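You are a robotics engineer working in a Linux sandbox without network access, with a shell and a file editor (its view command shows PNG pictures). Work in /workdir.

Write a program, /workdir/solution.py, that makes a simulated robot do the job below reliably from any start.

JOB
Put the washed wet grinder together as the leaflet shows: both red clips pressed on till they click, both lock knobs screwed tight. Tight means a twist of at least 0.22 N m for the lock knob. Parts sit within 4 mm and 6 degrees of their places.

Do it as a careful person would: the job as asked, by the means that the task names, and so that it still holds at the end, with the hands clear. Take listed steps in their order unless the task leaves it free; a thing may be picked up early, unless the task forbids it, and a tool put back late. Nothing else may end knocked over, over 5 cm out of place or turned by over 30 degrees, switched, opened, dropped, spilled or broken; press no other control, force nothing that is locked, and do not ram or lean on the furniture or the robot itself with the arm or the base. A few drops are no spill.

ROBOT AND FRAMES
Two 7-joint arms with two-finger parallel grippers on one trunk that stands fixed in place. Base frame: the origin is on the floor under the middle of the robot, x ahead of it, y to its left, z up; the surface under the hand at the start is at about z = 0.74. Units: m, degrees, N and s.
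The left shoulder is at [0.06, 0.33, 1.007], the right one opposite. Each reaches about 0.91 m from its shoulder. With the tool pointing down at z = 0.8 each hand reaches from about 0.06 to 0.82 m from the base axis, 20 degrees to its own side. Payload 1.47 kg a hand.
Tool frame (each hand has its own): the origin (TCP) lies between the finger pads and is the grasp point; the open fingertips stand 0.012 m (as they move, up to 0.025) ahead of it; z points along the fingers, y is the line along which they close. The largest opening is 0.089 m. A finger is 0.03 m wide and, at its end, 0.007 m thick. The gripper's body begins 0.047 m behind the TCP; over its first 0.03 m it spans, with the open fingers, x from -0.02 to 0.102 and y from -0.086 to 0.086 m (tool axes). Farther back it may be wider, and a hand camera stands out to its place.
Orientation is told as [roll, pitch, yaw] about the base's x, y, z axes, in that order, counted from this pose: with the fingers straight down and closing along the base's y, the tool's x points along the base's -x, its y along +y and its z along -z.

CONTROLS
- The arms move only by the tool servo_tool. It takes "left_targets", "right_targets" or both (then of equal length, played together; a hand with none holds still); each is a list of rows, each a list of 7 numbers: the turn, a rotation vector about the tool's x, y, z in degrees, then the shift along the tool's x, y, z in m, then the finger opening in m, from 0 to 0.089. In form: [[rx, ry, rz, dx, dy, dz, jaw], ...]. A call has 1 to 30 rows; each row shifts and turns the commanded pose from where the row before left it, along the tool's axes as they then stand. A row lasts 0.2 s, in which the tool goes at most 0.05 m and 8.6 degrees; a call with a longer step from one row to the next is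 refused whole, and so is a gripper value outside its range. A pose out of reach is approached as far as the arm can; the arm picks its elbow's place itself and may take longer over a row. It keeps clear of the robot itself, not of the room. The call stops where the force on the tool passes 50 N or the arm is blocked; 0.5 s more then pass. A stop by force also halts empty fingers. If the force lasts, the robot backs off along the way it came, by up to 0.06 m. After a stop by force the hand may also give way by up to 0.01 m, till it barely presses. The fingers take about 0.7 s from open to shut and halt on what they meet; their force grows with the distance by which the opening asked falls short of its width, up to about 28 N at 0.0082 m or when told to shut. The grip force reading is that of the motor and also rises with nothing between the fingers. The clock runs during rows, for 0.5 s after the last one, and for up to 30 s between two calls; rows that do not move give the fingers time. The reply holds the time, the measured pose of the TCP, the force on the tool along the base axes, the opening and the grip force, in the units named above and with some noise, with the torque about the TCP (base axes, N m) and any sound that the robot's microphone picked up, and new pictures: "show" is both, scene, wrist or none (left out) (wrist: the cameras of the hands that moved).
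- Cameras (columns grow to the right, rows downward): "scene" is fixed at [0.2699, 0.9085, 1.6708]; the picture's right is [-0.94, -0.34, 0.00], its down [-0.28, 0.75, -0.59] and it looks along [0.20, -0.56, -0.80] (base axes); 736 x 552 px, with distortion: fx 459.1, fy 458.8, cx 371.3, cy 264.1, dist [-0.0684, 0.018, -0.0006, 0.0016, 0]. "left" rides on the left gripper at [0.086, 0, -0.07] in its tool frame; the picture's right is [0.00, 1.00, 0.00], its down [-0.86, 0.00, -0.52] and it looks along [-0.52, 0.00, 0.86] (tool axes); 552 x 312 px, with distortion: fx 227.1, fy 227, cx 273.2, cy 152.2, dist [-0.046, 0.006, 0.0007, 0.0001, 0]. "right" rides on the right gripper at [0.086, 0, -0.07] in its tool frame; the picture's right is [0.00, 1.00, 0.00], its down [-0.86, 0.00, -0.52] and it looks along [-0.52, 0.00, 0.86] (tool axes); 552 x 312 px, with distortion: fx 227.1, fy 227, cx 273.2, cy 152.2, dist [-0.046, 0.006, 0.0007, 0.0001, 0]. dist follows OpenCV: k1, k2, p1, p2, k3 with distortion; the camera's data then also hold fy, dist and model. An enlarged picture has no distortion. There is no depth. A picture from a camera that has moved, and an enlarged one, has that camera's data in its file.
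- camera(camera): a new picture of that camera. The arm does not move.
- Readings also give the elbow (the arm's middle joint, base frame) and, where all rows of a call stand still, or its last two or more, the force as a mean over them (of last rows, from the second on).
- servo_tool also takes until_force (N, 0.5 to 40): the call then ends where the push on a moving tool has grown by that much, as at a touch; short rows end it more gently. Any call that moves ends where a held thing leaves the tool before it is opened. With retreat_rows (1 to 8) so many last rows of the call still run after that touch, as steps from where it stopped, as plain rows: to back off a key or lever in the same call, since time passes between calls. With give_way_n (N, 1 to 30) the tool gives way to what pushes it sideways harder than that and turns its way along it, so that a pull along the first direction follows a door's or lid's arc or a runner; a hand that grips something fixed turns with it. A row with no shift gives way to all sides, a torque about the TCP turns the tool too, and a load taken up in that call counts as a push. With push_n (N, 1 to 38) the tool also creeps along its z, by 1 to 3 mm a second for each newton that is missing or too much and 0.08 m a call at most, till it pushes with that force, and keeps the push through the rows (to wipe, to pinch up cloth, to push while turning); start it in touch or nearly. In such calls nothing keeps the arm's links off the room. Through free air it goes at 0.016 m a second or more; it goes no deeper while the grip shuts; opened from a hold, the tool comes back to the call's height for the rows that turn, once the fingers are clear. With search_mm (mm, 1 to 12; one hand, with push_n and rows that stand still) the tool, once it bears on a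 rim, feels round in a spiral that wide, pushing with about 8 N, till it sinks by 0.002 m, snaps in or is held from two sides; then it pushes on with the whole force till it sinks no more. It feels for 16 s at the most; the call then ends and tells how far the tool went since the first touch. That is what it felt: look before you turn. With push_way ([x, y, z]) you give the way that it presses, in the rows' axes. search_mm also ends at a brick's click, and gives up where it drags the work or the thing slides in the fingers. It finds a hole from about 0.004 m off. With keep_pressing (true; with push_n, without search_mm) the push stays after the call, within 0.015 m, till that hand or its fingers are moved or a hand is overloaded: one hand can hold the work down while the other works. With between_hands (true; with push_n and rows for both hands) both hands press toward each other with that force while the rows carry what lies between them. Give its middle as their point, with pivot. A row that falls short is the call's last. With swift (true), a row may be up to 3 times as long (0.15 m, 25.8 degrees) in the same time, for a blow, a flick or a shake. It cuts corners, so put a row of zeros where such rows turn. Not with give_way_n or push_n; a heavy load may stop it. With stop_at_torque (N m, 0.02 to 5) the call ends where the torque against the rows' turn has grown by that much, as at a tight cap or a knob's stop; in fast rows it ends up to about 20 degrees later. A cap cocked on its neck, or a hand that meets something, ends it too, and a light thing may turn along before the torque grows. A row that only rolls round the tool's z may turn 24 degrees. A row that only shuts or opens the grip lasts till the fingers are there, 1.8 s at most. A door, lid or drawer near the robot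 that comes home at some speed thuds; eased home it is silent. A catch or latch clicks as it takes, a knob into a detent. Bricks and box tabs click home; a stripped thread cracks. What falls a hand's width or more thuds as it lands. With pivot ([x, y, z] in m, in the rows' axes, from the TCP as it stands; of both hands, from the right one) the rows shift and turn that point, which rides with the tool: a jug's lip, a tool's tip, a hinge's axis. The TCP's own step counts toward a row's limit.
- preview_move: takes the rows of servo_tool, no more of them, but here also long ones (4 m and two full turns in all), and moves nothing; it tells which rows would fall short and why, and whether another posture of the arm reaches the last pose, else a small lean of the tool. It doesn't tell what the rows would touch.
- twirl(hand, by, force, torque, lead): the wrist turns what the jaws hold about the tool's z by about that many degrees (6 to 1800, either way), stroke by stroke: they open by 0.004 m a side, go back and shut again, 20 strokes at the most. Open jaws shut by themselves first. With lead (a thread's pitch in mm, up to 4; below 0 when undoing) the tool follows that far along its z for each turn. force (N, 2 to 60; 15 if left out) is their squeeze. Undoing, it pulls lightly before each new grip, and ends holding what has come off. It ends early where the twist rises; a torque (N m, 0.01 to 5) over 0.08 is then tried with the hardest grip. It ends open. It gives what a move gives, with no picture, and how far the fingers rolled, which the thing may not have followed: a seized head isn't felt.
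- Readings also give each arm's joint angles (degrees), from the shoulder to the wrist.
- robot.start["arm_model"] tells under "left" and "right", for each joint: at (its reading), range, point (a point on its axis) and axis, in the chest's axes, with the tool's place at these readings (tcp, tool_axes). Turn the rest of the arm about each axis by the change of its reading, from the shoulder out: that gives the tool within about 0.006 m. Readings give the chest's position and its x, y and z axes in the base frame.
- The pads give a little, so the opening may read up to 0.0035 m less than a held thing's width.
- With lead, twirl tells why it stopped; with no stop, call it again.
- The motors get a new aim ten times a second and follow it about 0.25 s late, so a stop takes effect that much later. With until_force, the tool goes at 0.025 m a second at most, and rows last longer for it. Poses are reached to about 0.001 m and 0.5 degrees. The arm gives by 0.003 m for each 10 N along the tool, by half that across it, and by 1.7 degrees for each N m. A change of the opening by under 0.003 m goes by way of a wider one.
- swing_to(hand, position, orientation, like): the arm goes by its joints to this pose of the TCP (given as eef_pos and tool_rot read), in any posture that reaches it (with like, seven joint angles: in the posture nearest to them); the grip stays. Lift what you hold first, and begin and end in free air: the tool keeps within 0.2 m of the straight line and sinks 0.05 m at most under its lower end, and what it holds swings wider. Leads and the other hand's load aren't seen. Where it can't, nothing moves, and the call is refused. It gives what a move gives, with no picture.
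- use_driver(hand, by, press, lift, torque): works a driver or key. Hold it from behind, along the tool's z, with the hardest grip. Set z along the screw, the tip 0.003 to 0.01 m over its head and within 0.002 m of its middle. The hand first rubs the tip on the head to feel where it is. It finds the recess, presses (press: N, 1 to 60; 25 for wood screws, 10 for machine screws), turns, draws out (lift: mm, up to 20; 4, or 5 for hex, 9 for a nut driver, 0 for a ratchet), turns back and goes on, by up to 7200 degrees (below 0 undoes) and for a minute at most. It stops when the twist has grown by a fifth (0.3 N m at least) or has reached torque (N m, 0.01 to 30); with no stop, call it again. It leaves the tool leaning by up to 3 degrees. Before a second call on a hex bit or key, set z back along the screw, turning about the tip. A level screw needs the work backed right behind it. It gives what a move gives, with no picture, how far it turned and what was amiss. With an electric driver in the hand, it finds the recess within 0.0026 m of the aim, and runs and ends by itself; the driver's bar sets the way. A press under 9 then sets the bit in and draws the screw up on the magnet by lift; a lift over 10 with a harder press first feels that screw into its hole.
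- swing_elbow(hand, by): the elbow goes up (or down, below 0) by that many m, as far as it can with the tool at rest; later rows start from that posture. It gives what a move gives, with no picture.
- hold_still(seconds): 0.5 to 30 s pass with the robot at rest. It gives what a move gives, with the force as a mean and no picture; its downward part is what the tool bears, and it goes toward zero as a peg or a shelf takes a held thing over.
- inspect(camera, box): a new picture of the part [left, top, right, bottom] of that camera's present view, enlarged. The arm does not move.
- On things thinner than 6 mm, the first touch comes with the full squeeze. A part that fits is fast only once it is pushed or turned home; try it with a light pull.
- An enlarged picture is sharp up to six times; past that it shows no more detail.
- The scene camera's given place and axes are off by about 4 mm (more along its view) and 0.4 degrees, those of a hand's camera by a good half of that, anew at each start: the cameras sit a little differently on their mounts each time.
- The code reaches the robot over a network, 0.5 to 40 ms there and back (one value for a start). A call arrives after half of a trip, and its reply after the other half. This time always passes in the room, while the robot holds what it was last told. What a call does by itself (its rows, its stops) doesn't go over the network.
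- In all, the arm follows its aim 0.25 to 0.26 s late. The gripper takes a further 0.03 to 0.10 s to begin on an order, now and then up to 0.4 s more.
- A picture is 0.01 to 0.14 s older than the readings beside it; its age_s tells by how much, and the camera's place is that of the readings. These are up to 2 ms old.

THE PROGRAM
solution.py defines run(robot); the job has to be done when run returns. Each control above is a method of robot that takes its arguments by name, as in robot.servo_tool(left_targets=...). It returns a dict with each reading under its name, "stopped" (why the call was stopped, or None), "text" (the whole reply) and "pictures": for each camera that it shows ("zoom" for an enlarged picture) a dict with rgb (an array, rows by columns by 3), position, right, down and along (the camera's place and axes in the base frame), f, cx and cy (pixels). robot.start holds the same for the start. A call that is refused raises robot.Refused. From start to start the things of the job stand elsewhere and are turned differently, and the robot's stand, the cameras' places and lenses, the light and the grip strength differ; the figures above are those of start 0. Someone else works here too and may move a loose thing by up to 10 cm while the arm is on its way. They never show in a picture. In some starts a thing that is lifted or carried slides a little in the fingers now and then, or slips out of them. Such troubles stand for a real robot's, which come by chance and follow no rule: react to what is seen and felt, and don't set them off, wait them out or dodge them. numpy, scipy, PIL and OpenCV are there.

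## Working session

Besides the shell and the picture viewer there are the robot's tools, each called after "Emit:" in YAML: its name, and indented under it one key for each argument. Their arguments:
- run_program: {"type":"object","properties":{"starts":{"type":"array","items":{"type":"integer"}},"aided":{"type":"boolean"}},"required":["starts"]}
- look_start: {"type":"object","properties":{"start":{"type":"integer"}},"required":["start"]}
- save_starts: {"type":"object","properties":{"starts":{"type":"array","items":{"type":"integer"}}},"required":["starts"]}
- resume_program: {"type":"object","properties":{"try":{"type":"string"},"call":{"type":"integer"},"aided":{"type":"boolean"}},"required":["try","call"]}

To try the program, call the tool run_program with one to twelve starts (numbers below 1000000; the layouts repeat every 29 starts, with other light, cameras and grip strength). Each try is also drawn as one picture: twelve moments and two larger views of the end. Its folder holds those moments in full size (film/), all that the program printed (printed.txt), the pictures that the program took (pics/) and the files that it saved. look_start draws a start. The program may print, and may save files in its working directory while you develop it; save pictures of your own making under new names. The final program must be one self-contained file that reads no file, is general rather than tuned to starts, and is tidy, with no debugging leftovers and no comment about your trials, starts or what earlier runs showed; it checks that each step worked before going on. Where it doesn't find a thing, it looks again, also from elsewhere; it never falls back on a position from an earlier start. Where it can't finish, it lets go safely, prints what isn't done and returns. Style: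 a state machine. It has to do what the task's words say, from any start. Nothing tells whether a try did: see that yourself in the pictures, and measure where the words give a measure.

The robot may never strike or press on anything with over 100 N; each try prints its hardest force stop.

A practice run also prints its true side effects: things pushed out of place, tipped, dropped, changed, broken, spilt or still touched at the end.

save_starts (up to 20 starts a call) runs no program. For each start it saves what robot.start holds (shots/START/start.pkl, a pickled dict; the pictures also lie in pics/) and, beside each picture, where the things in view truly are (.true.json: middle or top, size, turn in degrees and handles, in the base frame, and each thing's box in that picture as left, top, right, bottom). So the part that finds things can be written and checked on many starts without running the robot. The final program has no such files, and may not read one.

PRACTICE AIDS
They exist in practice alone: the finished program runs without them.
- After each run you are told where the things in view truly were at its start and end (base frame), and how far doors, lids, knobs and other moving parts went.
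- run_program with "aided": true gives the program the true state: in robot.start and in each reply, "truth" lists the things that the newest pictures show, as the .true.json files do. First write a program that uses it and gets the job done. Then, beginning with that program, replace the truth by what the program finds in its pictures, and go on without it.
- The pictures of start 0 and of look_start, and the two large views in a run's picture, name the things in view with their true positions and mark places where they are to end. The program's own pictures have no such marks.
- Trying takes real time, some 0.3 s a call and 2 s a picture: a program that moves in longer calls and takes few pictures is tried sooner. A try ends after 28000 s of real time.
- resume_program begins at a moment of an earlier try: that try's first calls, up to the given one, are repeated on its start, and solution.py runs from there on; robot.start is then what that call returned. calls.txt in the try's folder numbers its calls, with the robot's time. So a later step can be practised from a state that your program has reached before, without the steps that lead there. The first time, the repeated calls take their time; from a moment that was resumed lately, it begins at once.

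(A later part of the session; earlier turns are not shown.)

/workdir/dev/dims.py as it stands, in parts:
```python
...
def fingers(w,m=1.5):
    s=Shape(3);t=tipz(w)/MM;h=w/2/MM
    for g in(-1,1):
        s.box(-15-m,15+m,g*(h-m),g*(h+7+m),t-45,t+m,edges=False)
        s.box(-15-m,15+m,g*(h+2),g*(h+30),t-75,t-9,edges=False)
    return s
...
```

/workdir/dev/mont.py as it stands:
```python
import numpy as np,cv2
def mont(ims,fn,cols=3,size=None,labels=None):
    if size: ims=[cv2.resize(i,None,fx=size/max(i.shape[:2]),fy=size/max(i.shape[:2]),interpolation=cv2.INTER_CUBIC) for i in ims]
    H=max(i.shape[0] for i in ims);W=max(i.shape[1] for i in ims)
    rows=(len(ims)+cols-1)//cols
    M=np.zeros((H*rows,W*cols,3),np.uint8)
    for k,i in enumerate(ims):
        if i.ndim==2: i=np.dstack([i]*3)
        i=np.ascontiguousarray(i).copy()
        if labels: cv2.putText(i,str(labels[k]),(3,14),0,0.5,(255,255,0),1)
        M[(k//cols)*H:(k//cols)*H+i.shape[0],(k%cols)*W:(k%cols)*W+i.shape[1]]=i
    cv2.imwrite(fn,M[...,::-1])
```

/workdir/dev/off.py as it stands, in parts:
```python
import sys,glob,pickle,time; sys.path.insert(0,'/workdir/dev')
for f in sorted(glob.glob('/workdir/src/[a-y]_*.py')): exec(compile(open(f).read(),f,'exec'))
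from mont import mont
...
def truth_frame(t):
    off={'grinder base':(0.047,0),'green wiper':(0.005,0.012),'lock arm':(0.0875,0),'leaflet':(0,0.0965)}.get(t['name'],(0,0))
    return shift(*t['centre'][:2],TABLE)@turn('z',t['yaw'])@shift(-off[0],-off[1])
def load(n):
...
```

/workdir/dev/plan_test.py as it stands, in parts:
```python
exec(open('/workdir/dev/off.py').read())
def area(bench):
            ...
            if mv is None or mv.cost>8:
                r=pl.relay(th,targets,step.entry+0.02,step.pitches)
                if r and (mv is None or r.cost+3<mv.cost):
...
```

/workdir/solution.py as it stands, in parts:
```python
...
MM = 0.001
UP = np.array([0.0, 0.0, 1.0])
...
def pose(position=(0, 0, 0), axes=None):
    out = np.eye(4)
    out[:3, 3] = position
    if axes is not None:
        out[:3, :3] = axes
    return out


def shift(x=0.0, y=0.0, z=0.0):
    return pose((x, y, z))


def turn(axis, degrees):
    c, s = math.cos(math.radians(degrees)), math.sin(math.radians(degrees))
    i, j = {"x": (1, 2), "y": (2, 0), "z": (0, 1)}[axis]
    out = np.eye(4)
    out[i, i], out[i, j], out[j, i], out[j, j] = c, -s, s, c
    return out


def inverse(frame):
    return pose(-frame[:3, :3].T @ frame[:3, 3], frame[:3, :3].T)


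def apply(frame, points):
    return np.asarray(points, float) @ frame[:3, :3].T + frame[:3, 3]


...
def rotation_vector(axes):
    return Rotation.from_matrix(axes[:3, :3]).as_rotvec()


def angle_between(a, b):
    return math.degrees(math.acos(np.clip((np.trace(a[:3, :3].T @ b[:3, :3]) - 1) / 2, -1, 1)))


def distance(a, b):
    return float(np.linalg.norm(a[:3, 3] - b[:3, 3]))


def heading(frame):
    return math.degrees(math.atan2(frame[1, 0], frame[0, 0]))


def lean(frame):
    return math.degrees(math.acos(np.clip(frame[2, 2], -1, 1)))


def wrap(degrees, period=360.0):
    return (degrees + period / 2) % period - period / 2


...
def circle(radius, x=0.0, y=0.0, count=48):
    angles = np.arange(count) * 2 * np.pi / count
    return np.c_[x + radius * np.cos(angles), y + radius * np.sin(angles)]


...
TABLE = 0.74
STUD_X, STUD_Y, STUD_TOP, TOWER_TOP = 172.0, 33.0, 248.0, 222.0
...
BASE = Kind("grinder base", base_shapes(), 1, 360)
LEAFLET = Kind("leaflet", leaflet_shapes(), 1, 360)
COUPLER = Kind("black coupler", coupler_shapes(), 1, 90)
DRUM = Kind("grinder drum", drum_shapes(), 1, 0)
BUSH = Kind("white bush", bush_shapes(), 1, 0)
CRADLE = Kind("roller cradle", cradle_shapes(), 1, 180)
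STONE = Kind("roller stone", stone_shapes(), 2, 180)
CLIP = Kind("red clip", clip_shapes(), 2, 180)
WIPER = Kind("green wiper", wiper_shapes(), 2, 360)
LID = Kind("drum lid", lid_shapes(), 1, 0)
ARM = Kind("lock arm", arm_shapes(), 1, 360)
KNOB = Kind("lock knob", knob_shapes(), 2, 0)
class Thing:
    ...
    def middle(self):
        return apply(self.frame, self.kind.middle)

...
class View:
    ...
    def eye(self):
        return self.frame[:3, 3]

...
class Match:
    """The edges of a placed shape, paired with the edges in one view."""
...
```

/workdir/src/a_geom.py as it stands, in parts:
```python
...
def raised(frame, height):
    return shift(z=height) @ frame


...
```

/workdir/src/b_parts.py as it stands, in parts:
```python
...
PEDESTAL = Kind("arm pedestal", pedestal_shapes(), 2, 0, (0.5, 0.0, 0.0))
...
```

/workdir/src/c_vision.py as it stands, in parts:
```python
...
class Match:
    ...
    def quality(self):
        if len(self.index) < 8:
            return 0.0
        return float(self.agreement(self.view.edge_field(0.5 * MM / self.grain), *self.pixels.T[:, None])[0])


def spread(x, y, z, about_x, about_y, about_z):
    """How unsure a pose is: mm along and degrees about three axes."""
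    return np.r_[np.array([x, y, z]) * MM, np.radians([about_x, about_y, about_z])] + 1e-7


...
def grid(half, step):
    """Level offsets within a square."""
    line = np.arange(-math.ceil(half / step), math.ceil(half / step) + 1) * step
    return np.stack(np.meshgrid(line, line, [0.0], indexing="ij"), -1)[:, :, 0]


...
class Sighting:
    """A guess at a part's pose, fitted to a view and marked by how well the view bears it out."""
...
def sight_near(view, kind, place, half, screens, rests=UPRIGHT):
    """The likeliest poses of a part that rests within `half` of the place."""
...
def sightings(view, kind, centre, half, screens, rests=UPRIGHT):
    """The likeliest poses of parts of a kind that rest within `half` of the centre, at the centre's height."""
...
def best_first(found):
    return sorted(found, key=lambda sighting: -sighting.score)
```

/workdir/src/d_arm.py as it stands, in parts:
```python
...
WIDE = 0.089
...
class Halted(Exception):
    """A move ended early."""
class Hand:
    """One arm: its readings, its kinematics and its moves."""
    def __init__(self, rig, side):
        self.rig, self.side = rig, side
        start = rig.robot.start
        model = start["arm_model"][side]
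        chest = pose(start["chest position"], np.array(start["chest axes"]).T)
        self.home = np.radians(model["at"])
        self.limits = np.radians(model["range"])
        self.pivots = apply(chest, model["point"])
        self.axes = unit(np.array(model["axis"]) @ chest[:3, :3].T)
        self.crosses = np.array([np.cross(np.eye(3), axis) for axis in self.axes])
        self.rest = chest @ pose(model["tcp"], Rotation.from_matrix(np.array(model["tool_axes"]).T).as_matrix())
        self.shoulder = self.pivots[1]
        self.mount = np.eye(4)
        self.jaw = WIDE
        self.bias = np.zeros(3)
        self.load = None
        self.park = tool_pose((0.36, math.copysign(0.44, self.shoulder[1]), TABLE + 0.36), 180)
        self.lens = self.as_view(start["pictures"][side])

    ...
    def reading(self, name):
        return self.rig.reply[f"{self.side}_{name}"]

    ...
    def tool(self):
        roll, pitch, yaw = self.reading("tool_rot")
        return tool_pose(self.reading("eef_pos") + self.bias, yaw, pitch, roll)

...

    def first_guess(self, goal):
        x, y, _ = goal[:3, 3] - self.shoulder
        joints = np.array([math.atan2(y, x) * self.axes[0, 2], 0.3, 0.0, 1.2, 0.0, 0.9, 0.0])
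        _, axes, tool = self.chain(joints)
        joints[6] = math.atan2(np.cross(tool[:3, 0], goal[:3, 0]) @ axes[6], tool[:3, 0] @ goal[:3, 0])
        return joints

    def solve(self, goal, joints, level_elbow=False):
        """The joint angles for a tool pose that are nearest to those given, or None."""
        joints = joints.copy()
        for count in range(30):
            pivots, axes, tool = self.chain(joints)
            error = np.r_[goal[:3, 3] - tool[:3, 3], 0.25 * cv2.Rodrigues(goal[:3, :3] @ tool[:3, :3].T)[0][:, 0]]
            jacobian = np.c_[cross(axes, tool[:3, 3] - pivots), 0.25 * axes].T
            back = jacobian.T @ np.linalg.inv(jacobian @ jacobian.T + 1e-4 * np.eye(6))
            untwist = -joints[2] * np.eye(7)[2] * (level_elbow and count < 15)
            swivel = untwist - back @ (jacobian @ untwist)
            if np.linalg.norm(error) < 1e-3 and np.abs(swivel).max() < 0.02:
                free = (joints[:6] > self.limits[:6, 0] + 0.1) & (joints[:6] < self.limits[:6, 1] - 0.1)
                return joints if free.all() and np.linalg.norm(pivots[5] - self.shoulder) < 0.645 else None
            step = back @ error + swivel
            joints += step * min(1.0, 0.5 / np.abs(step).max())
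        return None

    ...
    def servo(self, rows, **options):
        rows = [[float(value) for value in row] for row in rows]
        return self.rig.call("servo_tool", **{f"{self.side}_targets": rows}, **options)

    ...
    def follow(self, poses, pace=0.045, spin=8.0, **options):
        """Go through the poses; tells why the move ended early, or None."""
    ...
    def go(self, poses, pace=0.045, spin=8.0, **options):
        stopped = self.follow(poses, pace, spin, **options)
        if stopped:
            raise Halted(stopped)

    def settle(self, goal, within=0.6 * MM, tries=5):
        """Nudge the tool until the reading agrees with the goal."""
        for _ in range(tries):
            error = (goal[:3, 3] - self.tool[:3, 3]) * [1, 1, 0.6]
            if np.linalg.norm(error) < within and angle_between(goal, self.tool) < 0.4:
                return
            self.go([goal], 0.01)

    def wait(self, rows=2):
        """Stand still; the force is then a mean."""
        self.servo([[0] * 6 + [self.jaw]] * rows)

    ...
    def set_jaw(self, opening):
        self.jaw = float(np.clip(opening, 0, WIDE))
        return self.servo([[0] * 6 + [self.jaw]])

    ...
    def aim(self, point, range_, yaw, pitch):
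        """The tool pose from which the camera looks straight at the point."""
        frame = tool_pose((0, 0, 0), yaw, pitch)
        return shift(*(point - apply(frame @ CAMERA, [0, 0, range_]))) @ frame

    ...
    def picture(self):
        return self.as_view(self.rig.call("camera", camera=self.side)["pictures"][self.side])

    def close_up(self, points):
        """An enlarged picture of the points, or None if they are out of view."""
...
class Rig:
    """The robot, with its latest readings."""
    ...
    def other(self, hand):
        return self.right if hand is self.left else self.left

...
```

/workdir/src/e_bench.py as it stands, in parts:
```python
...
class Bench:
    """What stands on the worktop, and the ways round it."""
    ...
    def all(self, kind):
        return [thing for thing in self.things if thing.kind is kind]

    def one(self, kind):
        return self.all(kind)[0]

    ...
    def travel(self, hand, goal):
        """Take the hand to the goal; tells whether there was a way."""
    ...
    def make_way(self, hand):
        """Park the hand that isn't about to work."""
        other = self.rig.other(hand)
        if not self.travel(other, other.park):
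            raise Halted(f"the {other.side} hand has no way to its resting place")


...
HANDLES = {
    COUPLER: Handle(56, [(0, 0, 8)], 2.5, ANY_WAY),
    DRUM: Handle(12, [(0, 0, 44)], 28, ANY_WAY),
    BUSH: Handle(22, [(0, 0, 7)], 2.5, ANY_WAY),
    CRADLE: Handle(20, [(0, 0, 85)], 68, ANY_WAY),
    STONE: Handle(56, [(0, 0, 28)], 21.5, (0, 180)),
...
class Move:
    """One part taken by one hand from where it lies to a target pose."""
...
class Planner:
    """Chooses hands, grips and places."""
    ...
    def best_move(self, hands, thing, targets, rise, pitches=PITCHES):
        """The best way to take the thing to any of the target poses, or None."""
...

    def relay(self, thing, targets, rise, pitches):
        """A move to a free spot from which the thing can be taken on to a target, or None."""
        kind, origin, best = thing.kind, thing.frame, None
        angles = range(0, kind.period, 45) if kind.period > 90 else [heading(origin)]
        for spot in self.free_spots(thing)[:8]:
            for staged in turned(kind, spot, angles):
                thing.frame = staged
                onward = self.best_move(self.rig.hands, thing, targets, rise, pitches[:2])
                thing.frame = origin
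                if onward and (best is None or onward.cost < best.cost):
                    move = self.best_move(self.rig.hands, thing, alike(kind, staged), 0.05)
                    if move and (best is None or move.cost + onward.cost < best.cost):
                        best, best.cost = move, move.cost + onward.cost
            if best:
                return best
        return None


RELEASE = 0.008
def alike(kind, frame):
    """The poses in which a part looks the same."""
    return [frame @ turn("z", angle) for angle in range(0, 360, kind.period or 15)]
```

```bash
cd /workdir; cat > src/g_eyes.py <<'E'


# ---------------------------------------------------------------- finding and measuring

CUBE = np.array(list(itertools.product((-1, 1), repeat=3)))
SURE = 0.4


class Eyes:
    """Finds things and measures them with the cameras."""

    def __init__(self, bench):
        self.bench, self.rig = bench, bench.rig

    def zoom(self, hand, points, margin):
        return hand.close_up((np.asarray(points)[:, None] + margin * CUBE).reshape(-1, 3))

    def look_from(self, hand, point, range_, yaw, pitch):
        """Aim the camera at the point; tells whether the hand got there."""
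        arrived = self.bench.travel(hand, hand.aim(point, range_, yaw, pitch))
        if arrived:
            hand.wait(1)
        return arrived

    def calibrate(self, hand):
        """Measure the base from several sides, and with it how the camera sits on the hand."""
        base = self.bench.one(BASE)
        known = any(other.calibrated for other in self.rig.hands)
        drive, studs = apply(base.frame, [[0, 0, 0.09], [STUD_X * MM, 0, 0.235]])
        ring = apply(base.frame, np.c_[circle(108), np.full(48, 84)] * MM)
        pair = apply(base.frame, [[STUD_X * MM, y * MM, 0.235] for y in (-STUD_Y, STUD_Y)])
        self.bench.make_way(hand)
        hand.set_jaw(WIDE)
        views = []
        for point, range_, yaw, pitch in ((drive, 0.3, 180, 31), (drive, 0.25, 270, 0), (drive, 0.2, 180, 0),
                                          (drive, 0.28, 20, 10), (studs, 0.2, 20, 10), (studs, 0.2, 180, 20)):
            if self.look_from(hand, point, range_, yaw, pitch):
                views += [self.zoom(hand, [drive], 0.012), self.zoom(hand, ring, 0)] if point is drive else [
                    self.zoom(hand, pair, 0.022)]
        views = [view for view in views if view]
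        if len(views) < (3 if known else 6):
            return False
        screens = self.bench.screens(base)
        unsure = spread(0.2, 0.2, 0.1, 0.02, 0.02, 0.05) if known else spread(6, 6, 0.5, 0.1, 0.1, 2)
        frame = base.frame
        for reach in (5 * MM, 1.5 * MM):
            frame = fit(BASE.look, frame, views, unsure, reach, screens, mount_unsure=spread(3, 3, 3, 0.4, 0.4, 0.4))
        self.rating = [Match(view, BASE.look, frame, screens).quality() for view in views]
        hand.calibrated = np.median(self.rating) > SURE
        if not hand.calibrated:
            hand.mount[:] = np.eye(4)
        elif not known:
            base.frame = frame
        return hand.calibrated

    def relocate(self, hand, thing):
        """Measure a loose thing anew; tells whether it is still about where it was."""
        hand.wait(1)
        kind, screens = thing.kind, self.bench.screens(thing)
        view = self.zoom(hand, apply(thing.frame, kind.box), 0.012)
        if view is None:
            return False
        best = Sighting(view, kind, thing.frame, 3 * MM, screens)
        if best.score < 0.55:
            place = np.r_[thing.middle[:2], TABLE]
            best = best_first([best] + sight_near(view, kind, place, 0.012, screens))[0]
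        self.rating = best.score
        if best.score > SURE:
            thing.frame = nearest_alike(kind, best.frame, thing.frame)
        return best.score > SURE

    def search_round(self, hand, thing):
        """Look for a thing that is no longer where it was."""
        kind, screens = thing.kind, self.bench.screens(thing)
        for guess in sightings(hand.picture(), kind, np.r_[thing.middle[:2], TABLE], 0.14, screens)[:3]:
            if guess.score > 0.15:
                moved = Thing(kind, guess.frame)
                self.bench.things[self.bench.things.index(thing)] = moved
                found = self.relocate(hand, moved)
                self.bench.things[self.bench.things.index(moved)] = thing
                if found:
                    thing.frame = moved.frame
                    return True
        return False

    def loose_fit(self, view, thing, start):
        """The pose in the hand that fits the view best, with every slide in the fingers allowed for."""
        frame = fit(thing.kind.look, view.tool @ start, [view], spread(3, 0.3, 3, 0.7, 6, 0.7), 2 * MM, about=view.tool)
        self.rating = Match(view, thing.kind.look, frame).quality()
        return inverse(view.tool) @ frame

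    def measure_grip(self, hand, thing):
        """Where the thing is in the shut hand while it still stands."""
        hand.wait(1)
        view = self.zoom(hand, apply(thing.frame, thing.kind.box), 0.006)
        screens = self.bench.screens(thing)
        thing.frame = fit(thing.kind.look, thing.frame, [view], spread(3, 3, 0.1, 0.1, 0.1, 5), 2.5 * MM, screens,
                          pose(thing.middle))
        thing.in_hand = inverse(view.tool) @ thing.frame
        self.at_first = self.loose_fit(view, thing, thing.in_hand)

    def measure_slide(self, hand):
        """Allow for any slide of the held thing in the fingers."""
        thing = hand.load
        hand.wait(1)
        view = self.zoom(hand, apply(hand.tool @ thing.in_hand, thing.kind.box), 0.008)
        now = self.loose_fit(view, thing, self.at_first)
        self.slide = now @ inverse(self.at_first)
        if distance(now, self.at_first) > 0.5 * MM or angle_between(now, self.at_first) > 1:
            thing.in_hand, self.at_first = self.slide @ thing.in_hand, now

    def measure_support(self, hand, support, seat):
        """The support's pose as this camera sees it from here."""
        held = [(hand.load.kind.bulk, hand.tool @ hand.load.in_hand)] if hand.load else []
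        screens = [screen for screen in self.bench.screens(support) if not hand.load or screen[1] is not hand.load.frame] + held
        views = [self.zoom(hand, [seat[:3, 3] + 0.02 * UP], 0.03)]
        if support.kind is not BASE:
            views.append(self.zoom(hand, apply(support.frame, support.kind.box), 0))
        unsure = {BASE: spread(0.7, 0.7, 0.1, 0, 0, 0.05), DRUM: spread(2, 2, 0.3, 0.2, 0.2, 0),
                  CRADLE: spread(1.5, 1.5, 0.3, 0.5, 0.5, 6)}[support.kind]
        frame = fit(support.kind.look, support.frame, views, unsure, 2.5 * MM, screens)
        self.rating = [Match(view, support.kind.look, frame, screens).quality() for view in views]
        return frame


def nearest_alike(kind, frame, like):
    """Of the poses in which the part looks as at `frame`, the one turned most nearly as `like`."""
    twist = heading(inverse(frame) @ like)
    return frame @ turn("z", twist - wrap(twist, kind.period) if kind.period else twist)
E
cat > src/h_job.py <<'E'


# ---------------------------------------------------------------- the job

class Job:
    """The state machine: each state is a method that returns the next one."""

    def __init__(self, robot):
        self.rig = Rig(robot)
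        self.bench = Bench(self.rig)
        self.eyes = Eyes(self.bench)
        self.planner = Planner(self.bench)
        self.open_seats = [(step, seat) for step in STEPS for seat in step.seats]
        self.move = self.step = self.seat = None
        self.setbacks = 0

    def run(self, state):
        while state:
            state = state()

    def survey(self):
        return self.calibrate

    def calibrate(self):
        base = self.bench.one(BASE)
        for hand in sorted(self.rig.hands, key=lambda hand: np.linalg.norm(hand.shoulder - base.frame[:3, 3])):
            self.eyes.calibrate(hand)
        return self.choose

    def choose(self):
        """Plan the next part's way to its seat, if need be by way of a free spot."""
        if not self.open_seats:
            return self.finish
        step = self.step = self.open_seats[0][0]
        support = self.bench.one(step.support)
        targets = [frame for owner, seat in self.open_seats if owner is step
                   for frame in alike(step.kind, support.frame @ seat)]
        loose = [thing for thing in self.bench.all(step.kind) if not thing.fitted]
        fitters = [hand for hand in self.rig.hands if hand.calibrated]
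        rise = step.entry + HOVER
        moves = [self.planner.best_move(fitters, thing, targets, rise, step.pitches) for thing in loose]
        self.move = min(filter(None, moves), key=lambda move: move.cost, default=None)
        if self.move:
            self.seat = inverse(support.frame) @ self.move.target
        else:
            self.move, self.seat = self.planner.relay(fitters, loose[0], targets, rise, step.pitches), None
        return self.approach if self.move else None

    def approach(self):
        """Come over the part in two stages, measuring it at each."""
        hand, thing, grip = self.move.hand, self.move.thing, self.move.grip
        self.bench.make_way(hand)
        hand.set_jaw(self.move.opening)
        planned = thing.frame
        clear = thing.top - TABLE - HANDLES[thing.kind].lowest + 0.012
        for rise in (clear + 0.06, clear):
            goal = raised(thing.frame @ grip, rise)
            if rise == clear:
                hand.go([goal], 0.02)
            elif not self.bench.travel(hand, goal):
                raise Halted("no way to the part")
            if not self.eyes.relocate(hand, thing) and not self.eyes.search_round(hand, thing):
                raise Halted("part lost")
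            if distance(thing.frame, planned) > 0.01 or angle_between(thing.frame, planned) > 10:
                return self.choose
        return self.take

    def take(self):
        hand, thing = self.move.hand, self.move.thing
        goal = thing.frame @ self.move.grip
        hand.settle(raised(goal, hand.tool[2, 3] - goal[2, 3]), 1 * MM)
        hand.go([goal], 0.004, until_force=7)
        hand.settle(goal)
        hand.set_jaw(0)
        if abs(hand.width + 0.001 - HANDLES[thing.kind].width) > 0.004:
            raise Halted("missed")
        self.eyes.measure_grip(hand, thing)
        hand.load = thing
        hand.go([raised(hand.tool, 0.025)], 0.01)
        return self.carry

    def holding_pose(self, target, rise=0.0):
        return raised(target @ inverse(self.move.thing.in_hand), rise)

    def carry(self):
        entry = 0 if self.seat is None else self.step.entry
        if not self.bench.travel(self.move.hand, self.holding_pose(self.move.target, entry + HOVER)):
            raise Halted("no way")
        return self.align

    def align(self):
        hand = self.move.hand
        self.eyes.measure_slide(hand)
        if self.seat is not None:
            support = self.bench.one(self.step.support)
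            frame = self.eyes.measure_support(hand, support, self.move.target)
            if support.kind is not BASE:
                support.frame = frame
            self.move.target = frame @ self.seat
        return self.insert

    def insert(self):
        hand = self.move.hand
        entry = 0 if self.seat is None else self.step.entry
        goal = self.holding_pose(self.move.target)
        hand.go([raised(goal, entry + 0.005)], 0.008)
        hand.settle(raised(goal, entry + 0.005), 0.4 * MM)
        hand.follow([raised(goal, -0.006)], 0.002, until_force=6)
        hand.wait()
        if self.seat is not None and self.step.kind is CLIP:
            return self.press
        if self.seat is not None and self.step.kind is KNOB:
            return self.screw
        return self.release

    def press(self):
        hand = self.move.hand
        hand.follow([raised(hand.tool, -0.02)], 0.001, until_force=20)
        hand.wait()
        return self.release

    def screw(self):
        hand = self.move.hand
        for _ in range(3):
            self.rig.call("twirl", hand=hand.side, by=1800, force=20, torque=0.3, lead=1.25)
        return self.release

    def release(self):
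        hand, thing = self.move.hand, self.move.thing
        thing.frame = hand.tool @ thing.in_hand
        hand.set_jaw(HANDLES[thing.kind].width + RELEASE)
        hand.load = None
        hand.go([raised(hand.tool, 0.06)], 0.012)
        return self.verify

    def verify(self):
        hand, thing = self.move.hand, self.move.thing
        if self.seat is None:
            thing.frame = self.move.target
            return self.choose
        support = self.bench.one(self.step.support)
        entry = min((entry for entry in self.open_seats if entry[0] is self.step),
                    key=lambda entry: distance(entry[1], self.seat))
        self.open_seats.remove(entry)
        thing.frame = nearest_alike(thing.kind, thing.frame, support.frame @ entry[1])
        thing.fitted = True
        return self.choose

    def finish(self):
        for hand in self.rig.hands:
            self.bench.travel(hand, hand.park)
        return None


HOVER = 0.022
E
python - <<'E'
p='/workdir/src/e_bench.py';s=open(p).read()
s=s.replace("def relay(self, thing, targets, rise, pitches):","def relay(self, fitters, thing, targets, rise, pitches):").replace("onward = self.best_move(self.rig.hands, thing","onward = self.best_move(fitters, thing")
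open(p,'w').write(s)
p='/workdir/src/d_arm.py';s=open(p).read()
s=s.replace("        self.load = None\n","        self.load = None\n        self.calibrated = False\n")
i=s.index("    def first_guess");j=s.index("    def solve")
s=s[:i]+s[j:]
open(p,'w').write(s)
p='/workdir/dev/plan_test.py';s=open(p).read()
s=s.replace("pl.relay(th,","pl.relay(rig.hands,th,")
open(p,'w').write(s)
E
cat > dev/hook.py <<'E'


# ======================================================= DEV HOOK
import pickle, time, base64, zlib, traceback
KINDS={k.name:k for k in (BASE,LEAFLET,COUPLER,DRUM,BUSH,CRADLE,STONE,CLIP,WIPER,LID,ARM,KNOB,PEDESTAL)}
LOG=open('log.txt','w');N=[0];VIEWS=[];TRUTH=[];STATES={}
def log(*a): print(*a,file=LOG,flush=True)
def f3(v,k=1000): return '['+' '.join(f'{x*k:.1f}' for x in v)+']'
def fp(F): return f3(F[:3,3]-[0,0,TABLE])+' h%.1f l%.1f'%(heading(F),lean(F))
def fd(F): return f3(F[:3,3])+f3(np.degrees(rotation_vector(F)),1)
def truth_frame(t):
    off={'grinder base':(0.047,0),'green wiper':(0.005,0.012),'lock arm':(0.0875,0),'leaflet':(0,0.0965)}.get(t['name'],(0,0))
    return shift(*t['centre'][:2],t['foot_top_z'][0])@turn('z',t['yaw'])@shift(-off[0],-off[1])
_call=Rig.call
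def call(self,control,**a):
    N[0]+=1
    r=_call(self,control,**a)
    if r.get('truth'): TRUTH[:]=r['truth']
    side=a.get('hand') or ('left' if 'left_targets' in a else 'right' if 'right_targets' in a else None)
    if side:
        h=self.left if side=='left' else self.right
        opt={k:v for k,v in a.items() if not k.endswith('targets') and k!='hand'}
        n=len(a.get(side+'_targets',[]))
        snd=[l for l in r['text'].split('\n') if not l.startswith(('left_','right_','clock','chest'))]
        log(f"  {N[0]} t{r.get('clock',0):.0f} {control[:5]} {side[0]} n{n} {opt or ''} p{f3(h.tool[:3,3]-[0,0,TABLE])} F{f3(h.force,1)} T{f3(h.reading('wrist_torque'),100)} w{h.width*1000:.1f} {' | '.join(snd)[:400]}")
    return r
Rig.call=call
_as_view=Hand.as_view
def as_view(self,pic):
    v=_as_view(self,pic)
    if N[0]:
        VIEWS.append(dict(n=N[0],side=self.side,pic={**{k:pic[k] for k in pic if k!='rgb'},'rgb':cv2.imencode('.png',pic['rgb'])[1]},mount=self.mount.copy(),width=self.width,truth=list(TRUTH)))
    return v
Hand.as_view=as_view
def snapshot(job,state):
    b=job.bench;mv=job.move;ix=lambda t:b.things.index(t) if t in b.things else None
    return dict(n=N[0],state=state.__name__,things=[(t.kind.name,{k:v for k,v in t.__dict__.items() if k!='kind'}) for t in b.things],area=getattr(b,'area',None),
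        hands=[dict(mount=h.mount.copy(),bias=h.bias,jaw=h.jaw,calibrated=h.calibrated,load=ix(h.load)) for h in job.rig.hands],
        seats=[(STEPS.index(s),[i for i,x in enumerate(s.seats) if x is seat][0]) for s,seat in job.open_seats],step=STEPS.index(job.step) if job.step else None,seat=job.seat,
        move=mv and dict(cost=mv.cost,hand=mv.hand.side,thing=ix(mv.thing),grip=mv.grip,opening=mv.opening,target=mv.target),
        eyes={k:v for k,v in job.eyes.__dict__.items() if k not in('bench','rig')},reply={k:v for k,v in job.rig.reply.items() if k not in('pictures','truth','arm_model')})
def restore(job,S):
    b=job.bench;b.things=[]
    for name,d in S['things']:
        t=Thing(KINDS[name],None);t.__dict__.update(d);b.things.append(t)
    b.area=S['area']
    for h,d in zip(job.rig.hands,S['hands']):
        h.mount[:]=d['mount'];h.bias=d['bias'];h.jaw=d['jaw'];h.calibrated=d['calibrated'];h.load=None if d['load'] is None else b.things[d['load']]
    job.open_seats=[(STEPS[i],STEPS[i].seats[k]) for i,k in S['seats']];job.step=None if S['step'] is None else STEPS[S['step']];job.seat=S['seat']
    m=S['move']
    if m: job.move=Move(m['cost'],job.rig.left if m['hand']=='left' else job.rig.right,None if m['thing'] is None else b.things[m['thing']],m['grip'],m['opening'],m['target'])
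    job.eyes.__dict__.update(S['eyes']);job.rig.reply={**job.rig.reply,**S['reply']};N[0]=S['n']
    return getattr(job,S['state'])
def wrap_log(cls,name,after):
    if not hasattr(cls,name): return
    f=getattr(cls,name)
    def g(self,*a,**k):
        t0=time.process_time();r=f(self,*a,**k)
        try: log(f' {name} {time.process_time()-t0:.1f}s',after(self,r,*a))
        except Exception as e: log(' logfail',name,e)
        return r
    setattr(cls,name,g)
def vs_truth(thing):
    T=[t for t in TRUTH if t['name']==thing.kind.name]
    if not T: return ''
    t=min(T,key=lambda t:np.linalg.norm(t['centre']-thing.middle))
    return f"true {fp(truth_frame(t))} tilt{t['tilt']}"
R2=lambda e:np.round(getattr(e,'rating',0),2)
wrap_log(Eyes,'calibrate',lambda e,r,h:f"{r} {R2(e)} mount {fd(h.mount)} base {fp(e.bench.one(BASE).frame)} {vs_truth(e.bench.one(BASE))}")
wrap_log(Eyes,'relocate',lambda e,r,h,t:f"{r} {R2(e)} {fp(t.frame)} {vs_truth(t)}")
wrap_log(Eyes,'search_round',lambda e,r,h,t:f"{r} {R2(e)} {fp(t.frame)} {vs_truth(t)}")
wrap_log(Eyes,'measure_grip',lambda e,r,h,t:f"{R2(e)} {fp(t.frame)} {vs_truth(t)} loose {fd(e.at_first@inverse(t.in_hand))}")
wrap_log(Eyes,'measure_slide',lambda e,r,h:f"{R2(e)} slide {fd(e.slide)} at {fp(h.tool@h.load.in_hand)} {vs_truth(Thing(h.load.kind,h.tool@h.load.in_hand))}")
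wrap_log(Eyes,'measure_support',lambda e,r,h,s,*a:f"{R2(e)} {fp(s.frame)} -> {fp(r)} {vs_truth(s)}")
def aided_survey(job):
    from scipy.spatial import Delaunay
    b=job.bench
    b.things+=[Thing(KINDS[n],np.array(F)) for n,F in LAYOUTS[min(LAYOUTS,key=lambda k:layout_gap(job,k))]]
    P=np.array([t.middle[:2] for t in b.things if t.kind not in (PEDESTAL,LEAFLET)])
    G=(grid(0.9,0.02).reshape(-1,3)+[0.5,0,TABLE]);b.area=G[Delaunay(P).find_simplex(G[:,:2])>=0]
    return job.calibrate
def layout_gap(job,k):
    return sum(min([np.linalg.norm(np.array(F)[:2,3]-truth_frame(t)[:2,3]) for n,F in LAYOUTS[k] if n==t['name']]+[1]) for t in job.rig.robot.start['truth'] if t['name'] in KINDS)
def run(robot):
    if RESUME:
        start,S=pickle.loads(zlib.decompress(base64.b64decode(RESUME)))
        class Proxy:
            def __getattr__(s,k): return start if k=='start' else getattr(robot,k)
        job=Job(Proxy());state=restore(job,S)
    else:
        start={**robot.start,'pictures':{s:{**robot.start['pictures'][s],'rgb':np.zeros(robot.start['pictures'][s]['rgb'].shape,np.uint8)} for s in('left','right','scene')}}
        job=Job(robot);state=job.survey
    STATES['start']=start;t00=time.time()
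    try:
        while state:
            name=state.__name__;STATES.setdefault('list',[]).append(snapshot(job,state))
            if STOP and STOP(job,name): break
            t0=time.process_time();log(f'== {name} #{len(STATES["list"])-1} n{N[0]} real {time.time()-t00:.0f}')
            state=aided_survey(job) if name=='survey' and LAYOUTS else (job.attempt(state) if hasattr(job,'attempt') else state())
            mv=job.move
            if name=='choose' and mv: log(f" {time.process_time()-t0:.0f}s {mv.thing.kind.name} {mv.hand.side} cost {mv.cost:.1f} pitch {180-lean(mv.grip):.0f} {'RELAY' if job.seat is None else ''} from {fp(mv.thing.frame)} to {fp(mv.target)}")
            if name=='release': log(f" left at {fp(mv.thing.frame)} off {fd(inverse(mv.target)@mv.thing.frame)}")
    except Exception:
        log(traceback.format_exc());print(traceback.format_exc()[-600:])
    print('open seats',len(job.open_seats),'calls',N[0],'real',round(time.time()-t00))
    pickle.dump((STATES,VIEWS),open('z.pkl','wb'))
E
cat > dev/build.py <<'E'
"""build.py [--aided] [--resume RUN IDX] [--stop EXPR] [--extra FILE]"""
import sys,glob,pickle,base64,zlib,os
a=sys.argv[1:]
src=''.join(open(f).read() for f in sorted(glob.glob('/workdir/src/[a-y]_*.py')))
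if '--final' in a:
    open('/workdir/solution.py','w').write(src+open('/workdir/src/z_main.py').read());sys.exit()
lay={}
if '--aided' in a:
    if not os.path.exists('/workdir/dev/layouts.pkl'):
        exec(open('/workdir/dev/off.py').read())
        pickle.dump({n:[(t.kind.name,t.frame.round(4).tolist()) for t in load(n)[1]] for n in range(15)},open('/workdir/dev/layouts.pkl','wb'))
    lay=pickle.load(open('/workdir/dev/layouts.pkl','rb'))
res=''
if '--resume' in a:
    run,idx=a[a.index('--resume')+1:][:2]
    ST,V=pickle.load(open(glob.glob(f'/workdir/runs/{run}*/z.pkl')[0],'rb'));S=ST['list'][int(idx)]
    res=base64.b64encode(zlib.compress(pickle.dumps((ST['start'],S)))).decode();print('resume at call',S['n'],S['state'])
stop='lambda job,name:'+a[a.index('--stop')+1] if '--stop' in a else 'None'
extra=open(a[a.index('--extra')+1]).read() if '--extra' in a else ''
open('/workdir/solution.py','w').write(src+open('/workdir/dev/hook.py').read()+f'\nLAYOUTS={lay!r}\nRESUME={res!r}\nSTOP={stop}\n'+extra)
E
python dev/build.py --aided; python -c "
import ast;ast.parse(open('solution.py').read())"; python - <<'E'
import pickle,collections
L=pickle.load(open('/workdir/dev/layouts.pkl','rb'))
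print({n:len(v) for n,v in L.items()})
E
```

```text
{0: 16, 1: 16, 2: 16, 3: 16, 4: 16, 5: 16, 6: 16, 7: 16, 8: 16, 9: 16, 10: 16, 11: 16, 12: 16, 13: 16, 14: 16}
```

Emit:
run_program:
  starts: [2,7]
  aided: true

```text
start 2: the program ran to its end; ended at 256 s after 195 calls; force stops 0; side effects: none; picture: runs/014_start2/film.png
truly, at the start (base frame, m): black coupler middle [0.31, 0.29, 0.748], turned -78.0 degrees; grinder drum middle [0.383, 0.45, 0.795], turned -96.0 degrees; white bush middle [0.284, 0.112, 0.746], turned -81.0 degrees; roller cradle middle [0.349, -0.202, 0.799], turned -89.0 degrees; roller stone middle [0.476, -0.084, 0.768], turned 88.0 degrees; green wiper middle [0.668, 0.653, 0.762], turned -64.0 degrees; roller stone middle [0.487, -0.235, 0.768], turned 84.0 degrees; green wiper middle [0.306, 0.617, 0.762], turned -74.0 degrees; drum lid middle [0.629, 0.471, 0.752], turned -88.0 degrees; lock arm middle [0.651, -0.18, 0.746], turned 115.0 degrees; red clip middle [0.357, 0.025, 0.749], turned 156.0 degrees; red clip middle [0.299, -0.022, 0.749], turned 111.0 degrees; lock knob middle [0.398, -0.355, 0.751], turned -13.0 degrees; lock knob middle [0.478, -0.342, 0.751], turned 92.0 degrees; grinder base middle [0.5, 0.134, 0.864], turned -90.0 degrees
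truly, at the end (base frame, m): grinder drum middle [0.501, 0.179, 0.882], turned -90.0 degrees; roller cradle middle [0.501, 0.179, 0.919], turned -90.0 degrees; roller stone middle [0.476, -0.084, 0.768], turned 88.0 degrees; green wiper middle [0.668, 0.653, 0.762], turned -64.0 degrees; roller stone middle [0.487, -0.235, 0.768], turned 84.0 degrees; green wiper middle [0.306, 0.617, 0.762], turned -74.0 degrees; drum lid middle [0.629, 0.471, 0.752], turned -88.0 degrees; lock arm middle [0.651, -0.18, 0.746], turned 115.0 degrees; red clip middle [0.357, 0.025, 0.749], turned 156.0 degrees; red clip middle [0.299, -0.022, 0.749], turned 111.0 degrees; lock knob middle [0.398, -0.355, 0.751], turned -13.0 degrees; lock knob middle [0.478, -0.342, 0.751], turned 92.0 degrees; grinder base middle [0.5, 0.134, 0.864], turned -90.0 degrees
Traceback (most recent call last):
  File "solution.py", line 1634, in run
    state=aided_survey(job) if name=='survey' and LAYOUTS else (job.attempt(state) if hasattr(job,'attempt') else state())
                                                                                                                  ~~~~~^^
  File "solution.py", line 1443, in approach
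    raise Halted("part lost")
<run_path>.Halted: part lost

open seats 10 calls 195 real 377

start 7: the program ran to its end; ended at 290 s after 201 calls; force stops 0; side effects: none; picture: runs/014_start7/film.png
truly, at the start (base frame, m): black coupler middle [0.277, 0.384, 0.748], turned -96.0 degrees; grinder drum middle [0.323, 0.548, 0.795], turned -90.0 degrees; roller cradle middle [0.281, -0.08, 0.799], turned -88.0 degrees; roller stone middle [0.419, -0.015, 0.768], turned -93.0 degrees; green wiper middle [0.288, 0.874, 0.762], turned 136.0 degrees; roller stone middle [0.421, -0.246, 0.768], turned -157.0 degrees; drum lid middle [0.574, 0.61, 0.752], turned 70.0 degrees; lock arm middle [0.54, -0.063, 0.746], turned -87.0 degrees; red clip middle [0.274, 0.138, 0.749], turned -111.0 degrees; red clip middle [0.228, 0.148, 0.749], turned 15.0 degrees; lock knob middle [0.418, -0.118, 0.751], turned 127.0 degrees; lock knob middle [0.569, -0.268, 0.751], turned 98.0 degrees; grinder base middle [0.45, 0.234, 0.864], turned -90.0 degrees
truly, at the end (base frame, m): grinder drum middle [0.451, 0.278, 0.882], turned -90.0 degrees; roller cradle middle [0.451, 0.278, 0.919], turned -95.0 degrees; roller stone middle [0.419, -0.015, 0.768], turned -93.0 degrees; green wiper middle [0.288, 0.874, 0.762], turned 136.0 degrees; roller stone middle [0.421, -0.246, 0.768], turned -157.0 degrees; green wiper middle [0.399, 0.735, 0.762], turned 56.0 degrees; drum lid middle [0.574, 0.61, 0.752], turned 70.0 degrees; lock arm middle [0.54, -0.063, 0.746], turned -87.0 degrees; red clip middle [0.274, 0.138, 0.749], turned -111.0 degrees; red clip middle [0.228, 0.148, 0.749], turned 15.0 degrees; lock knob middle [0.418, -0.118, 0.751],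 turned 127.0 degrees; lock knob middle [0.569, -0.268, 0.751], turned 98.0 degrees
Traceback (most recent call last):
  File "solution.py", line 1634, in run
    state=aided_survey(job) if name=='survey' and LAYOUTS else (job.attempt(state) if hasattr(job,'attempt') else state())
                                                                                                                  ~~~~~^^
  File "solution.py", line 1443, in approach
    raise Halted("part lost")
<run_path>.Halted: part lost

open seats 10 calls 201 real 405
```

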